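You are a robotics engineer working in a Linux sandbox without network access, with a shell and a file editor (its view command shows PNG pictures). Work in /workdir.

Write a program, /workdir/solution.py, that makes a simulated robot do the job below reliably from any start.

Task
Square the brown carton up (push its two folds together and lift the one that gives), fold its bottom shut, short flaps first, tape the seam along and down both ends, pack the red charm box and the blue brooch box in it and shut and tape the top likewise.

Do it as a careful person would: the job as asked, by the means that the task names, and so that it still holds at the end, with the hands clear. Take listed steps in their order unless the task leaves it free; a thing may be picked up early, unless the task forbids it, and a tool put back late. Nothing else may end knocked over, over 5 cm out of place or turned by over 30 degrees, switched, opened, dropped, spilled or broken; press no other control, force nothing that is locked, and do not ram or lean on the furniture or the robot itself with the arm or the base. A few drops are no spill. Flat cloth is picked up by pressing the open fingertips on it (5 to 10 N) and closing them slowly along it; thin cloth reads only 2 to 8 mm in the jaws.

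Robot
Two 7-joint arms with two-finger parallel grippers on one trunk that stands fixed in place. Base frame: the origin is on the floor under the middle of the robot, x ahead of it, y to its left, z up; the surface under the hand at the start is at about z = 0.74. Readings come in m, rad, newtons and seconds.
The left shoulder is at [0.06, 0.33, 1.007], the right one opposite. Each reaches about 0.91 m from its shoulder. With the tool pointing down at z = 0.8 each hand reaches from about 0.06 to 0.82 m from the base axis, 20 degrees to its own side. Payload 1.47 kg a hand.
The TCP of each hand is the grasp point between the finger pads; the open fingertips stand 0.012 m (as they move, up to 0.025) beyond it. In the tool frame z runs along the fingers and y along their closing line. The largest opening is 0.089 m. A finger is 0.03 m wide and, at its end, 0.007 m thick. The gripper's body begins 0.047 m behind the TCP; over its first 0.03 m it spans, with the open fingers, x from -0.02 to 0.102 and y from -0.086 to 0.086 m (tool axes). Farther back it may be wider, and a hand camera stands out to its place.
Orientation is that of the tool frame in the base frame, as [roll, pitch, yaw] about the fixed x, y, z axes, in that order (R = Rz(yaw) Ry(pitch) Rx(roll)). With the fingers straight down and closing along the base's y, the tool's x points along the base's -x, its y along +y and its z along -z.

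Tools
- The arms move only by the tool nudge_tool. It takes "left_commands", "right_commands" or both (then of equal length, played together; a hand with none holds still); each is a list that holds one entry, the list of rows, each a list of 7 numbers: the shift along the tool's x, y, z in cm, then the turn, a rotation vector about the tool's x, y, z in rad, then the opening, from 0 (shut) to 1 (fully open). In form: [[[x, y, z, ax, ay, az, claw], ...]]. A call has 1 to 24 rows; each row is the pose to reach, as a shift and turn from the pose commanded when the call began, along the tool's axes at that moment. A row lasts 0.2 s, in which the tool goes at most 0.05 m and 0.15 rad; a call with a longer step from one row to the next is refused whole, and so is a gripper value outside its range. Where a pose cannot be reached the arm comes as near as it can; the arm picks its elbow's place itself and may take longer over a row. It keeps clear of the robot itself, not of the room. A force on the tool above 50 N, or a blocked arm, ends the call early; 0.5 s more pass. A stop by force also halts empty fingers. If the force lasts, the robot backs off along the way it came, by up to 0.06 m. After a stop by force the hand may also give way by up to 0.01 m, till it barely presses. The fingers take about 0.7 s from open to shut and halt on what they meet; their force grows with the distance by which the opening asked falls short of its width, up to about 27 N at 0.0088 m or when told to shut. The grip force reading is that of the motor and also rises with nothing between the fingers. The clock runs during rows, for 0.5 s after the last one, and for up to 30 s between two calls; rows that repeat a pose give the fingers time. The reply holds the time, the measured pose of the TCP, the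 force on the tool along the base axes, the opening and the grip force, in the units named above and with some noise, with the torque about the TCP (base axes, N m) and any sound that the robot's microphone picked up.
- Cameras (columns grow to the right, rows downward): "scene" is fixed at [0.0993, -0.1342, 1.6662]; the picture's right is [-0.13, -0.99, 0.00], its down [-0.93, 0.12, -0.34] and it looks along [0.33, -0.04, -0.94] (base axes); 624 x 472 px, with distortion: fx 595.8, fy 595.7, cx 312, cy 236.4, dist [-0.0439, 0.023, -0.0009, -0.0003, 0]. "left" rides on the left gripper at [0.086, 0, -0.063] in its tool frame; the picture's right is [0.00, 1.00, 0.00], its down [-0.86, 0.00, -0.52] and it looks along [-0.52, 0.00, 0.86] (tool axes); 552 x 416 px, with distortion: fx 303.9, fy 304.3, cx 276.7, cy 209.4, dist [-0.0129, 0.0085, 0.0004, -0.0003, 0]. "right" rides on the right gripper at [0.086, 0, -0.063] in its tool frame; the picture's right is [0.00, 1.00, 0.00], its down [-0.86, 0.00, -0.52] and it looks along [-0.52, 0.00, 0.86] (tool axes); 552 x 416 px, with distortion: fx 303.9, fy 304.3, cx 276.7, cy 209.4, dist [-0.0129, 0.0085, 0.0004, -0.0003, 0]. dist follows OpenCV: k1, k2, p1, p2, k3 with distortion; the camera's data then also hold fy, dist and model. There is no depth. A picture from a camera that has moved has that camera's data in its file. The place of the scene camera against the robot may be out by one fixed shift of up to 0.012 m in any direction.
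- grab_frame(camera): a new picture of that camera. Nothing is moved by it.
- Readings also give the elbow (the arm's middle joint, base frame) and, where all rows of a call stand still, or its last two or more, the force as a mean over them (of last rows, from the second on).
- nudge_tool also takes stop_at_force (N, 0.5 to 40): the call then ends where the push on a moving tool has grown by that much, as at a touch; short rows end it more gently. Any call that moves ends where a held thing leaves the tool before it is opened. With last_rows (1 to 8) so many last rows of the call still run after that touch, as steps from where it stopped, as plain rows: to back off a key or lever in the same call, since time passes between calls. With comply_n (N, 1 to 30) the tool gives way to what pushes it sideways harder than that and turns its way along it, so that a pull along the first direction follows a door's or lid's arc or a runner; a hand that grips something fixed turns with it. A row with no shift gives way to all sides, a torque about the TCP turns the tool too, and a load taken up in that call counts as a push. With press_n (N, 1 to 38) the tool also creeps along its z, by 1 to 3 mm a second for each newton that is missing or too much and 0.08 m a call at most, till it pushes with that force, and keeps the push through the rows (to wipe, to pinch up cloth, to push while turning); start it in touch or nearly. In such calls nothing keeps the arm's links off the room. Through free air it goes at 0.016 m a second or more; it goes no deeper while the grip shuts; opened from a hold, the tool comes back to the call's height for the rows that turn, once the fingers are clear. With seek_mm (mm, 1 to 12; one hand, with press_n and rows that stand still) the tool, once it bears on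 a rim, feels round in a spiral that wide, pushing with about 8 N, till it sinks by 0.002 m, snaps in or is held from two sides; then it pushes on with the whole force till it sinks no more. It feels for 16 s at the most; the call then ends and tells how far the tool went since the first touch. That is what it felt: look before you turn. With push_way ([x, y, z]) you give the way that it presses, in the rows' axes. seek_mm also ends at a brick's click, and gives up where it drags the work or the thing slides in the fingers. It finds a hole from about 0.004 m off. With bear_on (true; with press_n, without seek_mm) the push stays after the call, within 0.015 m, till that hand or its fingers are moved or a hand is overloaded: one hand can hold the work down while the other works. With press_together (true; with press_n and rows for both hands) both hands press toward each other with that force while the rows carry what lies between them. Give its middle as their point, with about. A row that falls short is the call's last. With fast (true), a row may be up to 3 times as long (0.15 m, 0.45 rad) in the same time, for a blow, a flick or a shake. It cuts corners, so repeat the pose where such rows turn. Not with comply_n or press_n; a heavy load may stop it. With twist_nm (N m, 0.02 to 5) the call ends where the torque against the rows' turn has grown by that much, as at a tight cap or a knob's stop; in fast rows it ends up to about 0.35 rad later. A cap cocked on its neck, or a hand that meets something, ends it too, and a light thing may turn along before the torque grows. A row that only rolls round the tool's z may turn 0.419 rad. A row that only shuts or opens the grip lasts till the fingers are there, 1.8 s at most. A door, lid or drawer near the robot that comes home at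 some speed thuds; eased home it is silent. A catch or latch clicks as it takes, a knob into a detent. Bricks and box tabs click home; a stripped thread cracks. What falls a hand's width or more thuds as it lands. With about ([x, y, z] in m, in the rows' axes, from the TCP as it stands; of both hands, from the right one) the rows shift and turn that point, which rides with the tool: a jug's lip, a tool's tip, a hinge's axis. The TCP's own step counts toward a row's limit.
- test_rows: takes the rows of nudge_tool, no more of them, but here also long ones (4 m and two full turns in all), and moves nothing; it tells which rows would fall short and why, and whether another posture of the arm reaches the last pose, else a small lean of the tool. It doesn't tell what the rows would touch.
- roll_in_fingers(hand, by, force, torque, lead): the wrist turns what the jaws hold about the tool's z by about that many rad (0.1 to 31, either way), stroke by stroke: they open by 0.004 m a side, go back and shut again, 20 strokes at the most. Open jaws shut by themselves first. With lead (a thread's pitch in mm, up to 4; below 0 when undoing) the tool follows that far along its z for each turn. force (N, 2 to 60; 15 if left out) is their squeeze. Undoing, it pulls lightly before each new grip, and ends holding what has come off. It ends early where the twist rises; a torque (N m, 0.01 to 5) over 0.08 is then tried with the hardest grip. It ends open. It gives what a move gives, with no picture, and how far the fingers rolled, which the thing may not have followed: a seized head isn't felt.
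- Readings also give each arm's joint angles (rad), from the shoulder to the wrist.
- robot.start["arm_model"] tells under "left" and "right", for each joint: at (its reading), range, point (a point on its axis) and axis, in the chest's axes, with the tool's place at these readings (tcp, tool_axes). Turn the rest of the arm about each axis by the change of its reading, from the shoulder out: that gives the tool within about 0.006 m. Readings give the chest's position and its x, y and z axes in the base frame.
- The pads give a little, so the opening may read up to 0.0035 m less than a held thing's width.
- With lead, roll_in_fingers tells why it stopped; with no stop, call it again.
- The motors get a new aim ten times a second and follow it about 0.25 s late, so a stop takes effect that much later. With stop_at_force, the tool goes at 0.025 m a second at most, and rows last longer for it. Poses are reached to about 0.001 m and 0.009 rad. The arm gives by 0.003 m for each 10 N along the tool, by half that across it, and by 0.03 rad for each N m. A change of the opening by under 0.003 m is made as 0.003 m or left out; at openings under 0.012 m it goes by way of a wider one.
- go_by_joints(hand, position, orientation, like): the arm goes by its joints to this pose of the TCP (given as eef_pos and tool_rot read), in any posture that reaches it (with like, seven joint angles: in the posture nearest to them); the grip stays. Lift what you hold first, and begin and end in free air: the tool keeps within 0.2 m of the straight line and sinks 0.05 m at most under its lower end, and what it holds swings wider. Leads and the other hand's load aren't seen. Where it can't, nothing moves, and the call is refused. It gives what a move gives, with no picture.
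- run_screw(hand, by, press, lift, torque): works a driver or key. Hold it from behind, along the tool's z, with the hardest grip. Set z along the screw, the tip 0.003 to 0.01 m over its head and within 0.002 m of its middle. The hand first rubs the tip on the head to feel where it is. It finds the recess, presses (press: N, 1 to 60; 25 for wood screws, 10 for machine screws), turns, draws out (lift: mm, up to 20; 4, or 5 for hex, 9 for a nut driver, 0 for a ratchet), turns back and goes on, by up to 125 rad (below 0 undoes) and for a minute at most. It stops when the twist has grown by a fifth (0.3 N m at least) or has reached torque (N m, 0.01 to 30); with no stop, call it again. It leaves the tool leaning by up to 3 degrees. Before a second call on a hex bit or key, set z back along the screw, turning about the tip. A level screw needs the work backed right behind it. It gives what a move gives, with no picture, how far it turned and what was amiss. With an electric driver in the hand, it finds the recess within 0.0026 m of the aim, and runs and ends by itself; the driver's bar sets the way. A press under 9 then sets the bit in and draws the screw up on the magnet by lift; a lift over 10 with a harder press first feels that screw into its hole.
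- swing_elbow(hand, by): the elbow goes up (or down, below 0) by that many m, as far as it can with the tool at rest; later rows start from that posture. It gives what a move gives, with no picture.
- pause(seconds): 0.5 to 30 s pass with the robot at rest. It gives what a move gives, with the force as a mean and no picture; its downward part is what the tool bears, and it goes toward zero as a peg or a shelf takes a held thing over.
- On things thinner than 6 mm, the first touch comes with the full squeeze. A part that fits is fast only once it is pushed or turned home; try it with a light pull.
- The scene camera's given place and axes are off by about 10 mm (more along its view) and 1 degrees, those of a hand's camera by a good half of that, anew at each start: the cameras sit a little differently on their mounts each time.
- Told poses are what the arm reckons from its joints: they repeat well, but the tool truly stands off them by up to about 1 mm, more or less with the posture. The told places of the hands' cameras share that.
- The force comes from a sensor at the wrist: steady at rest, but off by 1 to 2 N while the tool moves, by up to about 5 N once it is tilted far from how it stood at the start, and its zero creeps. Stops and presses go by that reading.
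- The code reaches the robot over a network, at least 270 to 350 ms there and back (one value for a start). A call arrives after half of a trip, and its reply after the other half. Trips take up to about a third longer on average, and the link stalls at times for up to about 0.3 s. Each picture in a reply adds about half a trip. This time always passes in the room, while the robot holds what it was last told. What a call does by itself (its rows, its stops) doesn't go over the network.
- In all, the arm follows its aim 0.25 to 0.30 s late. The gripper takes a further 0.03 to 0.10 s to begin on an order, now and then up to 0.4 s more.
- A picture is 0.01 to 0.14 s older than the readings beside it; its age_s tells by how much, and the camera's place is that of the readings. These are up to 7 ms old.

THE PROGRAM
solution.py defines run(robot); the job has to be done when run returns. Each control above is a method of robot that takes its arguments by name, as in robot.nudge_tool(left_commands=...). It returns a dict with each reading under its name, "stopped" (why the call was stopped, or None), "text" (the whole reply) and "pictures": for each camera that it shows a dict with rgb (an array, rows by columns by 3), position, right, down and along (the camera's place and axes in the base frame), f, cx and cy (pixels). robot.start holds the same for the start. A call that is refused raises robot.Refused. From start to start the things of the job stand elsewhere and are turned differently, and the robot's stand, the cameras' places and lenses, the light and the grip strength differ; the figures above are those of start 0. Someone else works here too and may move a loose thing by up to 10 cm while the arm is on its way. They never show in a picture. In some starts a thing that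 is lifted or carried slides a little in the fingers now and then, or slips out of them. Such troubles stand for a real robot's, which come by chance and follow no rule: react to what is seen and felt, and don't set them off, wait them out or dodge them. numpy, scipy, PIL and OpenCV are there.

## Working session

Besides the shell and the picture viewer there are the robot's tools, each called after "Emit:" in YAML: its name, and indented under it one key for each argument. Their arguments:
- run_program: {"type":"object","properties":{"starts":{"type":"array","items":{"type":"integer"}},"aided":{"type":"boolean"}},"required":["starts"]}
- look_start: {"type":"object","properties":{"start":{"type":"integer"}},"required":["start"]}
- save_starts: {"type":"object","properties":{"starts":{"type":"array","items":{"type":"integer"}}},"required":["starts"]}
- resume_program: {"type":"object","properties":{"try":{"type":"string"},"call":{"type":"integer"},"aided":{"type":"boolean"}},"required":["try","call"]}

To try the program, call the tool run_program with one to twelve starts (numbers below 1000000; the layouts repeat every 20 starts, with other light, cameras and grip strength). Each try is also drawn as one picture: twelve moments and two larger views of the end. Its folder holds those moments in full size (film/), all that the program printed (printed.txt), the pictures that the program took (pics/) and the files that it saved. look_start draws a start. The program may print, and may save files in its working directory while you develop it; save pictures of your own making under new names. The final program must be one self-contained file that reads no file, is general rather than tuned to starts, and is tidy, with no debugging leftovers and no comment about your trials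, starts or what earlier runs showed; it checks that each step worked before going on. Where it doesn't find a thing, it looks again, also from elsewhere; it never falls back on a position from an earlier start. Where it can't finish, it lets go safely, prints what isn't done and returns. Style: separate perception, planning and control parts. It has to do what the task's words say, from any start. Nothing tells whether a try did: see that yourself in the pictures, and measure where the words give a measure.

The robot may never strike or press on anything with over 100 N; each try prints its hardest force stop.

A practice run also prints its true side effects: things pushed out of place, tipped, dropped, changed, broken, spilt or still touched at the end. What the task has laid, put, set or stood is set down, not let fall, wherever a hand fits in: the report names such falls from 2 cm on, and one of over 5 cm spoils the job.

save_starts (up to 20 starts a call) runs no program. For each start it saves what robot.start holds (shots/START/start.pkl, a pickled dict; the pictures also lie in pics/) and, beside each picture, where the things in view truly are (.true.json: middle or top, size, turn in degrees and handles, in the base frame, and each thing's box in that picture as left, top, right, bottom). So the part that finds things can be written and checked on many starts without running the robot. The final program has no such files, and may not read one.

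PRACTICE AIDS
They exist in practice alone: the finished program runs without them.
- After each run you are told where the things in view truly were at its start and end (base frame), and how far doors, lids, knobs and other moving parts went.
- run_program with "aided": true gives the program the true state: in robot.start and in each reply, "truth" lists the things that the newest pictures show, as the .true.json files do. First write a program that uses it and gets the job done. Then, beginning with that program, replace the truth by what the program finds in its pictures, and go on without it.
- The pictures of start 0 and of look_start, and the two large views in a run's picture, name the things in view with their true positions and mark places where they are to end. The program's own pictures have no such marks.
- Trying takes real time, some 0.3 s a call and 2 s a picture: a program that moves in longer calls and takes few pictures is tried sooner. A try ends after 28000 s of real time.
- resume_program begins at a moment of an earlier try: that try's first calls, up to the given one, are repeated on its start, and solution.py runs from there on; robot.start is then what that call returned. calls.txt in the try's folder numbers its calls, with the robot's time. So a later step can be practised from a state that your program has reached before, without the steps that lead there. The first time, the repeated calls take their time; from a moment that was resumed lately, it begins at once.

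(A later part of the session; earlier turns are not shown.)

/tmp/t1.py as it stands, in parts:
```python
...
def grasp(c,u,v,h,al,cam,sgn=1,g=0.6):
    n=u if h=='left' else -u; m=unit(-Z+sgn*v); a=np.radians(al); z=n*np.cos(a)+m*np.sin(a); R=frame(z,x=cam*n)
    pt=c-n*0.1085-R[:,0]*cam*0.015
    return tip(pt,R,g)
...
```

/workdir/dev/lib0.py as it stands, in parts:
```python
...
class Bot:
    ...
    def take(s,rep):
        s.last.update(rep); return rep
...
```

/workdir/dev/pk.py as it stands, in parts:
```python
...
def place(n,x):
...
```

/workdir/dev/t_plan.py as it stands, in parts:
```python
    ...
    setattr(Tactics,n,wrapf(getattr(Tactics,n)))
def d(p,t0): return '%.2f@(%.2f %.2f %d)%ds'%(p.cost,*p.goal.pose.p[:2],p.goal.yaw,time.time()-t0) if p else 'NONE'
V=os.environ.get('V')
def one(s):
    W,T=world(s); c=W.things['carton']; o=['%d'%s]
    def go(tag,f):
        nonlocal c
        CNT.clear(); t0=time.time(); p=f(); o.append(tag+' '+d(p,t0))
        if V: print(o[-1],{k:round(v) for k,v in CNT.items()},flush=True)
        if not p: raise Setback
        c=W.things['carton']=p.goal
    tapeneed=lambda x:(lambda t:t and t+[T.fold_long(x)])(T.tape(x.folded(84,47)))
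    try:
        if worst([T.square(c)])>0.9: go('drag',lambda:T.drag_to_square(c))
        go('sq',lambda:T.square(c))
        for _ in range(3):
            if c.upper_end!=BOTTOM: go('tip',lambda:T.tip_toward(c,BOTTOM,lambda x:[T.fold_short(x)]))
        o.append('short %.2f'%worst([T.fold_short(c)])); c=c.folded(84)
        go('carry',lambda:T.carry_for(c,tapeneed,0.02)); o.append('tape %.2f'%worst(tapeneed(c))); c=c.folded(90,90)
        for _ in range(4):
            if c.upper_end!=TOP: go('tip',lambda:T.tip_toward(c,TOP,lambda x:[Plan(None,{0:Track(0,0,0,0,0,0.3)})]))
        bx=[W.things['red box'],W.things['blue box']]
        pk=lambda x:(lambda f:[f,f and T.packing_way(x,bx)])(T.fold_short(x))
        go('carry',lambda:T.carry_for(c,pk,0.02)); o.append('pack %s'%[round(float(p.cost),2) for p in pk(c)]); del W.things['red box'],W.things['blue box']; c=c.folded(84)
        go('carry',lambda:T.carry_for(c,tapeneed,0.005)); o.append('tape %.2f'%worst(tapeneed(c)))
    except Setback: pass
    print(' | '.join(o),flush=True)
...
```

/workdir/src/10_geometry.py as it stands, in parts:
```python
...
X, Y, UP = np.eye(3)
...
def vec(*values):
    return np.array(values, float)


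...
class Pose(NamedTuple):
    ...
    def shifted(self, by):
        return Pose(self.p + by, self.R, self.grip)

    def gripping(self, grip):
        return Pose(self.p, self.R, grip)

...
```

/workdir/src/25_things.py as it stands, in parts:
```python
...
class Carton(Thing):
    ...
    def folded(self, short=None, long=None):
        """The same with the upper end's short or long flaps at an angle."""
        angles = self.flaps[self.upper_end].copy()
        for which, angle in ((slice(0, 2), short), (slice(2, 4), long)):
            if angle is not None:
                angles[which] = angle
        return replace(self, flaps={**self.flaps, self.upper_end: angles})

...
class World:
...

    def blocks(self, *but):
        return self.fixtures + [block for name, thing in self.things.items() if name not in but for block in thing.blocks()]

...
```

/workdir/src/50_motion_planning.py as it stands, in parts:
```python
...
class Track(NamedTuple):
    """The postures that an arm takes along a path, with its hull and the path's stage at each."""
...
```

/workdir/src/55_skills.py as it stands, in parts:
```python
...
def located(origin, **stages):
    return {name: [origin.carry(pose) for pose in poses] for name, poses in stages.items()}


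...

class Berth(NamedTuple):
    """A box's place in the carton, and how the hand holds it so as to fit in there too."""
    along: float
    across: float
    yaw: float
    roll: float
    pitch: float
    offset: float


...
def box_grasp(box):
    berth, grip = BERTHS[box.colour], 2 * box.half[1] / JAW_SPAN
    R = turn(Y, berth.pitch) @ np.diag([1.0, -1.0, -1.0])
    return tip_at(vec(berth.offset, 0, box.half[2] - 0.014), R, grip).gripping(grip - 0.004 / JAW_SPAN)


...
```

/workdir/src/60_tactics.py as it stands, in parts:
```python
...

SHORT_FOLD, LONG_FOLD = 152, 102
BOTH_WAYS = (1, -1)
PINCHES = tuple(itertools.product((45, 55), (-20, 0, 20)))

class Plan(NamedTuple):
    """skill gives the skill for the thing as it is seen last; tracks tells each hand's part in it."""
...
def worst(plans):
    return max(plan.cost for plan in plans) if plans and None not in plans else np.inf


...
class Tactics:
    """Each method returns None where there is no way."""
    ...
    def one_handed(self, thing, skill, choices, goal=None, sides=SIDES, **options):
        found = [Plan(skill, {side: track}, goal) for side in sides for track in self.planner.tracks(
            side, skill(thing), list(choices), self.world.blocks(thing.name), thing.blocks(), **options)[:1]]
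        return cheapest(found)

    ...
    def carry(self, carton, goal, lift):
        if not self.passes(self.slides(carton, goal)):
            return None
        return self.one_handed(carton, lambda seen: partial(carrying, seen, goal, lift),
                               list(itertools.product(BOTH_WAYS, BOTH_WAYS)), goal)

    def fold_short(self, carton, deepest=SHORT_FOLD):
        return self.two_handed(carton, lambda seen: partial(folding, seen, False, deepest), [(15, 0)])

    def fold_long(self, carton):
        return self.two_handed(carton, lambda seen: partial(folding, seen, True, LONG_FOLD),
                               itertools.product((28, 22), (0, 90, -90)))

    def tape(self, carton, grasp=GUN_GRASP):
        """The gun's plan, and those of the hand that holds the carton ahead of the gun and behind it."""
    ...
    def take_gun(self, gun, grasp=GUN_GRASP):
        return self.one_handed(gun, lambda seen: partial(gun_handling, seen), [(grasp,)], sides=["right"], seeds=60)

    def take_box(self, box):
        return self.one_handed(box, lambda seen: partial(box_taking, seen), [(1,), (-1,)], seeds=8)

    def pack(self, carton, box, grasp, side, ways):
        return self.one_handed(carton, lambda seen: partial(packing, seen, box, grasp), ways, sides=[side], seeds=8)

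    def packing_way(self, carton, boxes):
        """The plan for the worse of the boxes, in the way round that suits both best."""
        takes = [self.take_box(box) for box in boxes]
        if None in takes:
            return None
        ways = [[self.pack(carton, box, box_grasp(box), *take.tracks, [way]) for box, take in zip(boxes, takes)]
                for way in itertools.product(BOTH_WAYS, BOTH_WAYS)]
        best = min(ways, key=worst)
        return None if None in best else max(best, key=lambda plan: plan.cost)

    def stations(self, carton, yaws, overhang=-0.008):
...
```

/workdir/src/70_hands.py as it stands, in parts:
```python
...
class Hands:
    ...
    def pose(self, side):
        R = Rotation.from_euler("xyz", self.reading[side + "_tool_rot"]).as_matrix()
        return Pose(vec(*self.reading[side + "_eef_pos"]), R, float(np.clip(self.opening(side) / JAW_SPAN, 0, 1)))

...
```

```bash
cd /workdir && ls -lt dev | head -60 && ls runs | tail -60 | tr '\n' ' '
```

```text
total 184
-rw-r--r-- 1 agent agent  1825 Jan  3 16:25 wl.py
-rw-r--r-- 1 agent agent  2018 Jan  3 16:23 t_plan.py
-rw-r--r-- 1 agent agent   610 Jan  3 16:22 t_prof.py
-rw-r--r-- 1 agent agent 18829 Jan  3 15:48 worlds.pkl
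-rw-r--r-- 1 agent agent  1639 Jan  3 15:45 ld.py
-rw-r--r-- 1 agent agent  1347 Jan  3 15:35 t_find.py
-rw-r--r-- 1 agent agent  2300 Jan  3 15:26 pk.py
-rw-r--r-- 1 agent agent  2187 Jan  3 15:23 survey_job.py
-rw-r--r-- 1 agent agent  1044 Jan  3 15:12 e25.py
-rw-r--r-- 1 agent agent  1329 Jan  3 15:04 e24.py
-rw-r--r-- 1 agent agent  1213 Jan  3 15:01 e23.py
-rw-r--r-- 1 agent agent  1463 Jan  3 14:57 e22.py
-rw-r--r-- 1 agent agent  1291 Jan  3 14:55 e21.py
-rw-r--r-- 1 agent agent   902 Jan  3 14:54 e20.py
-rw-r--r-- 1 agent agent  1383 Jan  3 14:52 e19.py
-rw-r--r-- 1 agent agent 15242 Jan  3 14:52 lib0.py
-rw-r--r-- 1 agent agent  1250 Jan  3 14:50 e18.py
-rw-r--r-- 1 agent agent  1937 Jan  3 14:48 e17.py
-rw-r--r-- 1 agent agent   909 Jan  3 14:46 e16.py
-rw-r--r-- 1 agent agent  1162 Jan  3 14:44 e15.py
-rw-r--r-- 1 agent agent  1211 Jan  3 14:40 e14.py
-rw-r--r-- 1 agent agent   767 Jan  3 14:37 e13.py
-rw-r--r-- 1 agent agent  1564 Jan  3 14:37 am.py
-rw-r--r-- 1 agent agent  2273 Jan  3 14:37 bk.py
-rw-r--r-- 1 agent agent    48 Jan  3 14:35 e12.py
-rw-r--r-- 1 agent agent  1116 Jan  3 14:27 e11.py
-rw-r--r-- 1 agent agent   159 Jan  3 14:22 e10.py
-rw-r--r-- 1 agent agent  2045 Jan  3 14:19 e9.py
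-rw-r--r-- 1 agent agent  1852 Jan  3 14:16 e8.py
-rw-r--r-- 1 agent agent  2444 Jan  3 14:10 e7.py
-rw-r--r-- 1 agent agent  1213 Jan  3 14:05 e6.py
-rw-r--r-- 1 agent agent  1226 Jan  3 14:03 e5.py
-rw-r--r-- 1 agent agent  1682 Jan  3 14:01 e4.py
-rw-r--r-- 1 agent agent  1573 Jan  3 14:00 kin.py
-rw-r--r-- 1 agent agent  2200 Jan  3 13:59 cam.py
-rw-r--r-- 1 agent agent  1622 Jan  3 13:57 e3.py
-rw-r--r-- 1 agent agent  1216 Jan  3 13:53 e2.py
-rw-r--r-- 1 agent agent   833 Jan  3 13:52 e1.py
-rw-r--r-- 1 agent agent   847 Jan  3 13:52 sheet.py
002_start0 003_start0 004_start6 005_start6 006_start6 007_start6 008_start6 009_start6 010_start6 011_start6 012_start6 013_start6 014_start6 015_start6 016_start6 017_start6 018_start6 019_start6 020_start6 021_start6 022_start6 023_start6 024_start6 025_start6 026_start6 027_start6 028_start6 029_start6 030_start4 031_start0 031_start1 031_start10 031_start16 031_start18 031_start19 031_start2 031_start3 031_start5 031_start7 032_start11 032_start12 032_start13 032_start14 032_start15 032_start17 032_start6 032_start8 032_start9 
```

```bash
cd /workdir && sed -n '75,260p' dev/lib0.py | cut -c1-220; for f in 22 23 24 25; do echo "## $f"; cat dev/e$f.py; done
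```

```text
    if t is None: return {}
    if isinstance(t,dict) and 'things' in t: t=t['things']
    return {x['name']:x for x in t}
Z=A(0,0,1); TZ=0.74
def tiplen(g):
    # fingertip beyond TCP for opening fraction g
    y=0.026+0.0445*g
    return 0.0591+np.sqrt(0.055**2-(y-0.035)**2)+0.0607-0.1498
def ang(rep):
    T=truth(rep)
    return ' '.join('%s=%.0f'%(''.join(w[0] for w in n.split()[2:]),t['now']) for n,t in sorted(T.items()) if 'now' in t and 'carton' in n and abs(t['now'])>1 and 'back wall' not in n)
def cart(rep):
    t=truth(rep).get('brown carton'); return t and (t['centre'],t['yaw'],t.get('tilt'))
def stat(b,tag=''):
    L=b.last
    print(tag,'t=%.0f'%L['clock'],'FL',L['left_wrist_force'],'FR',L['right_wrist_force'],'|',ang(L),cart(L))
def jn(b): print('  qL',b.last['left_joint angles'],'qR',b.last['right_joint angles'],'err',b.err('left')[0].round(0),round(b.err('left')[1],1),b.err('right')[0].round(0),round(b.err('right')[1],1))
def tip(pt,R,g=0.0): return (A(pt)-R[:,2]*tiplen(g),R,g)
def joints(b,h,p,R,like=None):
    kw={} if like is None else {'like':[float(x) for x in like]}
    b.take(b.r.go_by_joints(hand=h,position=[float(x) for x in p],orientation=[float(x) for x in Rot.from_matrix(R).as_euler('xyz')],**kw)); b.cmd[h]=(A(p),R)
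    if b.last['stopped']: print('JSTOP',b.last['stopped']); b.cmd[h]=b.pose(h)
TILT=np.radians(45)
GT=A(-0.205,0.033,0.0); GR=frame([np.sin(TILT),0,-np.cos(TILT)],x=[1,0,0])
def gun2tool(p,R): return A(p)+R@GT,R@GR
def tool2gun(p,R):
    Rg=R@GR.T; return p-Rg@GT,Rg
def wr(b,h,tag=''):
    L=b.last; print(tag,'t=%.0f'%L['clock'],'F',L[h+'_wrist_force'],'M',L[h+'_moment'],'op',L[h+'_opening'],L[h+'_gripper_force'],{k:v for k,v in L.items() if 'sound' in k or 'heard' in k} or '')

def cf(b):
    c=truth(b.last)['brown carton']; a=np.radians(c['yaw']); u=A(np.cos(a),np.sin(a),0); C=A(c['centre']); C[2]=TZ
    return C,u,np.cross(Z,u)
def theta(b):
    T=truth(b.last)
    for n in('left','right'):
        if 'brown carton %s wall'%n in T: return T['brown carton %s wall'%n]['now']
    return 180-T['brown carton back wall']['now']

def fin(d,v,kind,t,g=0.0):
    t=np.radians(t); z=-Z*np.cos(t)+d*np.sin(t); R=frame(z,x=v); n=d*np.cos(t)+Z*np.sin(t)
    if kind=='pad': return lambda p:tip(p+n*g*0.0444,R,g)
    return lambda p:tip(p-n*0.007,R,g)
def square(b,top,first=True,log=True):
    C,u,v=cf(b); G=0.5
    def LP(th,press=0.0,up=0):
        q=np.radians(th); t=np.interp(th,[45,95],[0,55]); h=np.interp(th,[45,90],[0.0015,0.035])
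        du=(h-0.0035)/np.tan(q)-0.0035/np.sin(q) if th>45 else 0
        return fin(u,v,'flat',t)(C+u*(-0.105+max(du,-0.03)*np.interp(th,[45,60],[0,1])+press)+Z*(h+up))
    def P1(th):
        q=np.radians(th); K=C+u*(0.105+0.15*np.cos(q)+0.0035*np.sin(q))+Z*(0.0035+0.15*np.sin(q)-0.0035*np.cos(q))
        t=np.interp(th,[10,60],[20,40]); d=np.interp(th,[2,10,45],[-0.004,0,0.015]); a=np.radians(max(th,90-t))
        return K-d*(u*np.cos(a)+Z*np.sin(a)),t
    def RP(th,press=0.0,off=0):
        p,t=P1(th); return fin(-u,v,'pad',t,G)(p-u*press+off)
    th0=theta(b)
    if first:
        l=LP(2,-0.008,0.15); r=RP(2,-0.008,Z*0.15)
        joints(b,'left',*l[:2],[0,0,0,2,0,1,0]); joints(b,'right',*r[:2],[0,0,0,2,0,1,0])
        b.go(left=LP(2,-0.008,0.04),right=RP(2,-0.008,Z*0.04)); b.go(left=LP(2,-0.008),right=RP(2,-0.008))
        for th,pr in((2,0.004),(8,0.012),(12,0.018),(20,0.018),(30,0.012),(45,0.006),(60,0.004)):
            b.go(step=0.005,left=LP(th,pr),right=RP(th,pr)); stat(b,th) if log else 0
            if th==30 and theta(b)<10: raise RuntimeError('not open')
        th0=60
    else:
        b.go(left=LP(th0,-0.015),right=RP(th0,-0.015)); b.go(left=LP(th0),right=RP(th0))
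    for th in (75,90,100,112):
        if th>th0: b.go(step=0.01,left=LP(th,0.002),right=RP(th,0.002)); stat(b,th) if log else 0
    if log: b.look('scene'); jn(b)
    b.go(left=LP(112,-0.12,0.04)); stat(b,'leftoff')
    dz=Z*(P1(top)[0][2]-P1(112)[0][2])
    b.go(step=0.01,right=RP(112,0.002,dz)); stat(b,'top %d'%top)
    b.go(step=0.01,right=RP(112,-0.02,Z*0.02)); b.go(right=RP(112,-0.12,Z*0.04)); b.look('scene'); stat(b,'rel')

def square2(b,log=True):
    C,u,v=cf(b); G=0.5; W=G*0.0888
    def LP(th,press=0.0,up=0):
        t=np.interp(th,[45,90],[0,32]); h=np.interp(th,[45,90],[0.0015,0.003]); du=np.interp(th,[30,90],[0,-0.0035])
        return fin(u,v,'flat',t)(C+u*(-0.105+du+press)+Z*(h+up))
    def K(th):
        q=np.radians(th); return C+u*(0.105+0.15*np.cos(q))+Z*(0.0035+0.15*np.sin(q))
    def P1(th):
        q=np.radians(th); n=u*np.sin(q)-Z*np.cos(q); e=-(u*np.cos(q)+Z*np.sin(q))
        if th>=85:
            t=(180-th)/2; s=np.radians(t); Ko=K(th)+0.0035*(Z+u*np.tan(q/2-np.pi/4+np.pi/4)**-1*1.0) 
            Ko=K(th)+0.0035*(Z+u*(1+np.cos(q))/np.sin(q))
            return Ko+e*W*np.sin(s)/np.sin(q),t
        t=np.interp(th,[10,60,85],[20,40,47]); d=np.interp(th,[2,10,45,75],[-0.004,0,0.015,0.024]); a=np.radians(max(th,90-t))
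        return K(th)+0.0035*n-d*(u*np.cos(a)+Z*np.sin(a)),t
    def RP(th,press=0.0,off=0,rad=0):
        p,t=P1(th); q=np.radians(th); return fin(-u,v,'pad',t,G)(p-u*press+off-rad*(u*np.cos(q)+Z*np.sin(q)))
    l=LP(2,-0.008,0.15); r=RP(2,-0.008,Z*0.15)
    joints(b,'left',*l[:2],[0,0,0,2,0,1,0]); joints(b,'right',*r[:2],[0,0,0,2,0,1,0])
    b.go(left=LP(2,-0.008,0.04),right=RP(2,-0.008,Z*0.04)); b.go(left=LP(2,-0.008),right=RP(2,-0.008))
    for th,pr in((2,0.004),(8,0.012),(12,0.016),(20,0.012),(30,0.006),(45,0.002),(60,0.001),(75,0.001),(90,0.0)):
        b.go(step=0.005 if th<25 else 0.01,left=LP(th,pr),right=RP(th,pr)); stat(b,th) if log else 0
    b.go(step=0.005,right=RP(90,rad=0.003)); stat(b,'cap')
    b.go(left=LP(90,-0.03,0.03)); b.go(left=LP(90,-0.12,0.15)); stat(b,'leftoff')
    for a,c in((90,105),(105,120),(120,130),(130,136),(136,120),(120,105),(105,88)):
        b.play({'right':[RP(t,rad=0.003) for t in np.linspace(a,c,6)[1:]]}); stat(b,c)
    b.go(step=0.005,right=RP(88,-0.008,Z*0.008)); b.go(right=RP(88,-0.06,Z*0.06)); b.look('scene'); stat(b,'rel')
class Kin:
    "Batched kinematics of one arm from robot.start['arm_model']."
    REST=np.array([0,0,0,2.0,0,1.0,0])
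    def __init__(s,m,o=(0,0,1.007)):
        s.at=np.array(m['at'],float); s.P=np.array(m['point'])+o; W=np.array(m['axis'],float); s.W=W/np.linalg.norm(W,axis=1)[:,None]
        s.tcp=np.array(m['tcp'])+o; s.R=Rot.from_matrix(np.array(m['tool_axes']).T).as_matrix(); s.lim=np.array(m['range'],float)
        s.K=np.array([[[0,-a[2],a[1]],[a[2],0,-a[0]],[-a[1],a[0],0]] for a in s.W]); s.K2=s.K@s.K
    def fk(s,q):
        q=np.atleast_2d(q); n=len(q); R=np.tile(np.eye(3),(n,1,1)); t=np.zeros((n,3)); P=np.zeros((n,7,3)); W=np.zeros((n,7,3)); d=q-s.at
        for i in range(7):
            P[:,i]=R@s.P[i]+t; W[:,i]=R@s.W[i]
            R=R@(np.eye(3)+np.sin(d[:,i])[:,None,None]*s.K[i]+(1-np.cos(d[:,i]))[:,None,None]*s.K2[i]); t=P[:,i]-R@s.P[i]
        return R@s.tcp+t,R@s.R,P,W
    def ik(s,p,R,q,it=25,pull=0.0):
        q=np.array(np.atleast_2d(q),float)
        for k in range(it+1):
            t,Rc,P,W=s.fk(q); e=np.c_[p-t,0.3*Rot.from_matrix(R@Rc.transpose(0,2,1)).as_rotvec()]
            if k==it or (not pull and np.abs(e).max()<3e-4): break
            J=np.concatenate([np.cross(W,t[:,None]-P),0.3*W],2).transpose(0,2,1); Jt=J.transpose(0,2,1)
            Ji=Jt@np.linalg.inv(J@Jt+1e-4*np.eye(6)); d=(Ji@e[:,:,None])[:,:,0]
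            if pull and k<it-5: d+=((np.eye(7)-Ji@J)@(pull*(s.REST-q))[:,:,None])[:,:,0]
            q=np.clip(q+d*np.minimum(1,0.4/(np.abs(d).max(1)+1e-9))[:,None],s.lim[:,0]+0.05,s.lim[:,1]-0.05)
        return q,np.linalg.norm(e,axis=1)
    def track(s,path,n=24,seed=0,q0=None):
        rng=np.random.default_rng(seed)
        q=s.REST+rng.normal(size=(n,7))*[0.8,0.4,0.8,0.3,1.0,0.5,1.5] if q0 is None else np.atleast_2d(q0)
        q,e=s.ik(path[0][0],path[0][1],q,40,0.05 if q0 is None else 0); Q=[q]
        for p in path[1:]:
            q,e2=s.ik(p[0],p[1],q,12); e=np.maximum(e,e2); Q.append(q)
        Q=np.array(Q).transpose(1,0,2); m=np.minimum(Q-s.lim[:,0],s.lim[:,1]-Q).min((1,2))
        cost=100*e+np.abs((Q-s.REST)*[0.5,0.7,0.7,0.3,0.5,0.3,0.3]).max(1).sum(1)*0.3+3*np.maximum(0,0.5-m)+0.5*np.abs(np.diff(Q,axis=1)).max((1,2),initial=0)
        i=np.argmin(cost); return Q[i],e[i],m[i],cost[i]
M_=pickle.load(open('/workdir/shots/0/start.pkl','rb'))['arm_model'] if 0 else None
def kins(robot):
    return {h:Kin(robot.start['arm_model'][h]) for h in('left','right')}
def enter(b,h,path):
    Q,e,m,c=b.K[h].track(path); print(h,'plan e %.3f m %.2f c %.2f'%(e,m,c),Q[0].round(1),Q[-1].round(1)); joints(b,h,path[0][0],path[0][1],Q[0])
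def touch(p0,N,R,g=0.0):
    return tip(p0+N*(0.015*abs(R[:,0]@N)+(0.007+0.0444*g)*abs(R[:,1]@N)),R,g)
def up(P,d): return (P[0]+A(d),P[1],P[2])
def quarter(b,c,u,c1,u1,sgn=1,lift=0.03):
    v=np.cross(Z,u); G=0.6; H={}
    for h,n in(('left',u),('right',-u)):
        m=unit(-Z+sgn*v); a=np.radians(45); R=frame(n*np.cos(a)+m*np.sin(a),x=-n); H[h]=(touch(c-n*0.1085,-n,R,G),n)
    dy=np.degrees(np.arctan2(np.cross(u,u1)@Z,u@u1)); top=max(0.74+0.15+0.01,c1[2]+0.02)
    def at(h,t,z,sq):
        (p,R,g),n=H[h]; Rr=rot(Z,dy*t)@rot(u,-90*sgn*t); cc=c*(1-t)+c1*t; cc[2]=z
        return (cc+Rr@(p+n*sq-c),Rr@R,g)
    for h in H: enter(b,h,[at(h,0,c[2]+0.12,-0.03),at(h,0,c[2],0)]+[at(h,t,top,0) for t in np.linspace(0,1,6)])
    b.go(**{h:at(h,0,c[2],-0.02) for h in H}); b.go(step=0.01,**{h:at(h,0,c[2],0.004) for h in H}); stat(b,'pinch')
    b.go(step=0.02,**{h:at(h,0,top,0.004) for h in H}); stat(b,'up')
    b.play({h:[at(h,t,top,0.004) for t in np.linspace(0,1,15)[1:]] for h in H}); b.look('scene'); stat(b,'turned'); jn(b)
    b.go(step=0.01,**{h:at(h,1,c1[2],0.004) for h in H}); stat(b,'down')
    b.go(step=0.01,**{h:at(h,1,c1[2],-0.025) for h in H}); b.go(**{h:at(h,1,c1[2]+0.16,-0.05) for h in H}); b.look('scene'); stat(b,'free')
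def flap(hinge,n,ang,r,R):
    a=np.radians(ang); e=Z*np.cos(a)+n*np.sin(a); N=Z*np.sin(a)-n*np.cos(a)
    return touch(hinge+e*r+N*0.0035,N,R)
def tl(d,t): 
    t=np.radians(t); return -Z*np.cos(t)+unit(d)*np.sin(t)
def showall(b):
    for n,t in truth(b.last).items():
        if 'carton' in n and 'leaf' not in n: print('  ',n[13:],t.get('centre',t.get('top')),t.get('now',t.get('yaw')),t.get('tilt',''))
def GP(c,u,a,z,lam):
    v=np.cross(Z,u); l=np.radians(lam); X=-Z*np.cos(l)-u*np.sin(l); R=np.column_stack([X,np.cross(v,X),v])
    p=A(c[0],c[1],z)+u*a; return (*gun2tool(p,R),0.0)
def snd(b):
    t=b.last['text']; return ' '.join(l for l in t.split('\n') if 'sound' in l.lower() or 'hear' in l.lower())
def setgrip(tilt,X0,cam=1):
    global GT,GR
    t=np.radians(tilt); GT=A(X0,0.033,0); GR=frame([np.sin(t),0,-np.cos(t)],x=[cam,0,0])
def dirv(psi): return rot(Z,psi)@A(1,0,0)
def standpose(b):
    T=truth(b.last); t=T['brown carton inside']; c=A(t['top']); u=dirv(t['yaw']); return c,u,np.cross(Z,u)
def lerp(P,Q,t):
    return (P[0]*(1-t)+Q[0]*t,P[1]@Rot.from_rotvec(Rot.from_matrix(P[1].T@Q[1]).as_rotvec()*t).as_matrix())
def hops(b,h,P,n=4):
    K=b.K[h]; q=A(b.last[h+'_joint angles']); P0=b.cmd[h]
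    for i in range(1,4*n+1):
        T=lerp(P0,P,i/(4*n)); q,e=K.ik(T[0],T[1],q,15,0.08)
        if i%4==0: print('hop',q[0].round(1),e.round(3)); joints(b,h,T[0],T[1],q[0])
## 22
def run(robot):
    b=Bot(robot); b.K={h:Kin(AM[h]) for h in AM}; b.grip={'left':0.52,'right':0.}
    setgrip(45,-0.205); top=0.9204
    b.cmd['right']=GP(A(0.424,-0.151,0.8665),dirv(-147),-0.04,top+0.007,5)[:2]
    c=A(0.415,-0.159,0.8665); u=dirv(-148); v=np.cross(Z,u)
    F0=A(-0.2,-0.8,-2.9)
    def rep(tag):
        p,R=tool2gun(*b.pose('right')); F=A(b.last['right_wrist_force'])-F0
        print(tag,'u %.1f z %.1f'%((p-c)@u*1000,(p[2]-top)*1000),'F u%.1f v%.1f z%.1f'%(F@u,F@v,F[2]),'op',b.last['right_opening'],'FL',b.last['left_wrist_force'],ang(b.last)[:14],cart(b.last)[0],snd(b))
    for a,l in((0.0,15),(0.04,30),(0.085,45)):
        b.go(step=0.008,right=GP(c,u,a,top+0.007,l)); rep('top')
    b.look('scene')
    RL=frame(tl(v+0.001*u,0.01),x=-u); H=lambda z,g,u0=-0.07: tip(A(c[0],c[1],z)+u*u0,RL,g)
    enter(b,'left',[up(H(top+0.08,1),-u*0.04),H(top,1)]); b.look('left')
    b.go(left=H(top+0.02,1)); b.go(step=0.005,left=H(top-0.005,1)); rep('hold')
    for a,z in((0.105,0.007),(0.112,0.005),(0.116,-0.002),(0.115,-0.015),(0.115,-0.035),(0.115,-0.055)):
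        b.go(step=0.006,right=GP(c,u,a,top+z,45)); rep('down')
    b.look('scene'); jn(b)
    for l in(38,30,22,14,6):
        b.go(step=0.006,right=GP(c,u,0.115+max(0,0.025*np.cos(np.radians(l))-0.011*np.sin(np.radians(l))-0.012),top-0.055,l)); rep('tilt%d'%l)
    for a in(0.135,0.15,0.18):
        b.go(step=0.005,right=GP(c,u,a,top-0.055,6)); rep('away')
    b.look('scene'); jn(b)
## 23
def run(robot):
    b=Bot(robot); b.K={h:Kin(AM[h]) for h in AM}; b.grip={'left':1.0,'right':0.}
    setgrip(45,-0.205); top=0.9204
    c=A(0.4155,-0.159,0.8665); u=dirv(-148); v=np.cross(Z,u)
    F0=A(-0.2,-0.8,-2.9)
    def rep(tag):
        p,R=tool2gun(*b.pose('right')); F=A(b.last['right_wrist_force'])-F0; M=A(b.last['right_moment'])
        print(tag,'u %.1f z %.1f'%((p-c)@u*1000,(p[2]-top)*1000),'F u%.1f v%.1f z%.1f'%(F@u,F@v,F[2]),'Mv %.2f'%(M@v),'op',b.last['right_opening'],'FL',b.last['left_wrist_force'],cart(b.last)[0],snd(b))
    b.go(left=up(b.cmd['left']+(1.0,),-Z*0.004))
    joints(b,'right',*GP(c,u,0.10,top+0.011,45)[:2],b.last['right_joint angles']); rep('sync')
    for a,z in((0.112,0.008),(0.121,0.002),(0.124,-0.006),(0.124,-0.014),(0.121,-0.014),(0.118,-0.014),(0.116,-0.014),(0.116,-0.018),(0.116,-0.022),(0.116,-0.026),(0.116,-0.03),(0.116,-0.035),(0.116,-0.04),(0.116,-0.05)):
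        b.go(step=0.006,right=GP(c,u,a,top+z,45)); rep('%d,%d'%(a*1000,z*1000))
        if np.linalg.norm(A(b.last['right_wrist_force'])-F0)>12: break
    b.look('scene')
    p,R=tool2gun(*b.pose('right')); print(truth(b.last).get('red tape gun'),'expect',p+R@A(-0.1415,0.0505,0),p+R@A(-0.235,0.033,0))
## 24
def run(robot):
    b=Bot(robot); b.K={h:Kin(AM[h]) for h in AM}; b.grip={'left':1.0,'right':0.}
    setgrip(45,-0.205); top=0.9204
    c=A(0.4155,-0.159,0.8665); u=dirv(-148); v=np.cross(Z,u)
    F0=A(-0.2,-0.8,-2.9)
    def rep(tag):
        p,R=tool2gun(*b.pose('right')); F=A(b.last['right_wrist_force'])-F0; M=A(b.last['right_moment'])
        print(tag,'u %.1f z %.1f'%((p-c)@u*1000,(p[2]-top)*1000),'F u%.1f v%.1f z%.1f'%(F@u,F@v,F[2]),'Mv %.2f'%(M@v),'op',b.last['right_opening'],'FL',b.last['left_wrist_force'],cart(b.last)[0],snd(b))
    b.go(left=up(b.cmd['left']+(1.0,),-Z*0.004))
    joints(b,'right',*GP(c,u,0.116,top-0.05,45)[:2],b.last['right_joint angles']); rep('sync')
    for lam in (40,35,30,25,20,15):
        l=np.radians(lam); du=max(0,25*np.cos(l)-11*np.sin(l)-12)/1000
        b.go(step=0.006,right=GP(c,u,0.116+du,top-0.05,lam)); rep('lam %d'%lam)
        if np.linalg.norm(A(b.last['right_wrist_force'])-F0)>12: break
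    b.look('right')
    for a,z in ((0.135,-0.05),(0.15,-0.04),(0.16,-0.02),(0.17,0.0),(0.18,0.03),(0.18,0.06),(0.18,0.10),(0.18,0.14)):
        b.go(step=0.01,right=GP(c,u,a,top+z,15)); rep('away %d %d'%(a*1000,z*1000))
    b.look('scene'); b.look('right')
    b.go(left=up(b.cmd['left']+(1.0,),Z*0.15)); b.look('scene'); b.look('left'); showall(b); jn(b)
    print(b.last['text'])
## 25
def jhop(b,h,q1,step=0.5):
    q0=A(b.last[h+'_joint angles']); n=int(np.ceil(np.abs(q1-q0).max()/step))
    for t in np.arange(1,n+1)/n:
        q=q0+(q1-q0)*t; p,R,_,_=b.K[h].fk(q); t0=b.last['clock']
        try: joints(b,h,p[0],R[0],q); print(t,p[0],'dq',np.abs(A(b.last[h+'_joint angles'])-q).max().round(3),'dt %.1f'%(b.last['clock']-t0),b.err(h))
        except b.r.Refused as e: print(t,p[0],e)
def run(robot):
    b=Bot(robot); b.K={h:Kin(robot.start['arm_model'][h]) for h in AM}
    P=A(0.42,0.16,1.12)
    for yaw,g in ((0,0.62),(90,0.62),(90,1.0),(90,0.0),(135,0.62)):
        R=rot(Z,yaw)@frame([0,0,-1],x=[1,0,0])
        if yaw==0:
            enter(b,'left',[(P,R)])
            p,Rr=b.aim('right',P+A(0,-0.27,0.09),P+A(0,0,0.09),Z); Q,e,m,c=b.K['right'].track([(p,Rr)]); print(Q,e); jhop(b,'right',Q[0],1.0)
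        b.go(left=(P,R,g)); b.go(left=(P,R,g)); b.go(left=(P,R,g))
        pic=b.look('right'); pickle.dump((pic,b.pose('left'),b.last['left_opening'],b.last['left_joint angles']),open('g_%d_%d.pkl'%(yaw,g*100),'wb'))
```

```bash
cd /workdir && python3 - <<'E'
import re
def sub(f,a,b):
    s=open(f).read(); assert s.count(a)==1,(f,a,s.count(a)); open(f,'w').write(s.replace(a,b))
sub('src/25_things.py','''    def blocks(self, *but):
        return self.fixtures''','''    def having(self, thing):
        """The same world with a thing at another place."""
        world = copy(self)
        world.things = {**self.things, thing.name: thing}
        return world

    def blocks(self, *but):
        return self.fixtures''')
sub('src/55_skills.py','''class Berth(NamedTuple):''','''def putting_back(thing, grasp, open_grip):
    """Set a thing down where it is to lie, and let go of it."""
    free = grasp.gripping(open_grip)
    return located(thing.pose, hover=[grasp.shifted(vec(0.02, 0, 0.09))], near=[grasp.shifted(UP * 0.02)], down=[grasp],
                   release=[free], leave=[free.shifted(vec(0.01, 0, 0.085))])


class Berth(NamedTuple):''')
sub('src/60_tactics.py','''    def take_box(self, box):''','''    def put_back(self, thing, side, grasp, open_grip):
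        return self.one_handed(thing, lambda seen: partial(putting_back, seen), [(grasp, open_grip)], sides=[side], seeds=60)

    def take_box(self, box):''')
sub('src/60_tactics.py','''    def packing_way(self, carton, boxes):
        """The plan for the worse of the boxes, in the way round that suits both best."""
        takes = [self.take_box(box) for box in boxes]
        if None in takes:
            return None
        ways = [[self.pack(carton, box, box_grasp(box), *take.tracks, [way]) for box, take in zip(boxes, takes)]
                for way in itertools.product(BOTH_WAYS, BOTH_WAYS)]
        best = min(ways, key=worst)
        return None if None in best else max(best, key=lambda plan: plan.cost)
''','''    def given(self, thing):
        return Tactics(self.planner, self.world.having(thing))

    def for_taping(self, carton):
        """All that shutting and taping the carton takes where it stands."""
        plans = self.tape(carton.folded(SHORT_REST, LONG_REST))
        return plans and [*plans, self.fold_long(carton), self.given(carton).take_gun(self.world.things["tape gun"])]

    def for_packing(self, carton):
        """All that packing the carton and folding its short flaps takes where it stands; the boxes' plans come first."""
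        boxes = [thing for thing in self.world.things.values() if isinstance(thing, Box)]
        fold = self.fold_short(carton)
        takes = [fold and self.given(carton).take_box(box) for box in boxes]
        if None in takes:
            return None
        ways = [[self.pack(carton, box, box_grasp(box), *take.tracks, [way]) for box, take in zip(boxes, takes)]
                for way in itertools.product(BOTH_WAYS, BOTH_WAYS)]
        return [*min(ways, key=worst), *takes, fold]
''')
sub('src/60_tactics.py','''SHORT_FOLD, LONG_FOLD = 152, 102
''','''SHORT_FOLD, LONG_FOLD = 152, 102
SHORT_REST, LONG_REST = 84, 47
''')
s=open('dev/t_plan.py').read()
s=s.replace("tapeneed=lambda x:(lambda t:t and t+[T.fold_long(x)])(T.tape(x.folded(84,47)))","tapeneed=T.for_taping")
s=s.replace("pk=lambda x:(lambda f:[f,f and T.packing_way(x,bx)])(T.fold_short(x))","pk=T.for_packing")
s=s.replace("lambda x:[Plan(None,{0:Track(0,0,0,0,0,0.3)})]","lambda x:[T.carry(x,x,0.02)]")
s=s.replace("'tape %.2f'%worst(tapeneed(c))","'tape %s'%cs(tapeneed(c))").replace("'pack %s'%[round(float(p.cost),2) for p in pk(c)]","'pack %s'%cs(pk(c))")
s=s.replace("V=os","def cs(ps): return ' '.join('%.1f'%p.cost for p in ps)\nV=os").replace("'%.2f@(%.2f %.2f %d)%ds'%(p.cost,*p.goal.pose.p[:2],p.goal.yaw,time.time()-t0)","'%.1f@%d,%d,%d %ds'%(p.cost,*p.goal.pose.p[:2]*100,p.goal.yaw,time.time()-t0)")
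open('dev/t_plan.py','w').write(s)
E
export OMP_NUM_THREADS=1 OPENBLAS_NUM_THREADS=1; (timeout 1500 python3 dev/t_plan.py 0 1 2 3 4 5 6 7 8 9 > /tmp/oa 2>&1 &) ; (timeout 1500 python3 dev/t_plan.py 10 11 12 13 14 15 16 17 18 19 > /tmp/ob 2>&1 &); cat dev/am.py | cut -c1-200; cat shots/0/pics/*scene*.true.json | head -c 1500; cat runs/026_start6/calls.txt | head -8
```

```text
AM={'left': {'at': [0.64368, -0.11798, 0.085, 1.92283, 0.0103, 1.33622, -2.41571], 'range': [[-3.05433, 3.05433], [-2.02458, 2.05949], [-3.05433, 3.05433], [-0.05236, 3.15905], [-3.05433, 3.05433], [-
{"time_s": 0.0, "things": [{"name": "brown carton", "centre": [0.413, -0.212, 0.742], "size": [0.21, 0.101, 0.004], "yaw": -109.0, "tilt": 0, "foot_top_z": [0.74, 0.743]}, {"name": "red charm box", "centre": [0.511, 0.015, 0.755], "size": [0.052, 0.12, 0.03], "yaw": 173.0, "tilt": 0, "foot_top_z": [0.74, 0.77], "box": [158, 188, 235, 223]}, {"name": "brown carton inside", "top": [0.371, -0.198, 0.818], "size": [0.198, 0.138], "yaw": -109.0}, {"name": "blue brooch box", "centre": [0.338, -0.003, 0.757], "size": [0.055, 0.085, 0.034], "yaw": 3.0, "tilt": 0, "foot_top_z": [0.74, 0.774], "box": [185, 282, 246, 330]}, {"name": "red tape gun", "centre": [0.385, -0.55, 0.769], "size": [0.307, 0.125, 0.058], "yaw": 1.0, "tilt": 0, "foot_top_z": [0.74, 0.798], "handles": [[0.292, -0.57, 0.769]], "box": [505, 135, 598, 326]}, {"name": "brown carton right top flap", "centre": [0.435, -0.41, 0.744], "handles": [[0.463, -0.42, 0.744]], "moves": "turns", "axis": [-0.32, -0.95, 0.03], "pivot": [0.399, -0.398, 0.744], "now": -0.0, "shut_open": [90.0, 0.0]}, {"name": "brown carton back top flap", "centre": [0.449, -0.383, 0.751], "handles": [[0.477, -0.392, 0.751]], "moves": "turns", "axis": [0.32, 0.95, 0.0], "pivot":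 [0.413, -0.371, 0.751], "now": 0.0, "shut_open": [90.0, 0.0], "box": [377, 180, 506, 245]}, {"name": "brown carton back wall", "centre": [0.365, -0.354, 0.751], "moves": "turns", "axis": [-0.95, 0.32, 0.0], "pivot": [0.331, -0.454, 0.749], "now": 178.0, "shut_open": [90.0, 0.0]1 4.2 s go_by_joints
2 8.0 s go_by_joints
3 9.5 s nudge_tool
4 10.7 s nudge_tool
5 12.2 s nudge_tool
6 14.4 s nudge_tool
7 15.9 s nudge_tool
8 17.5 s nudge_tool
```

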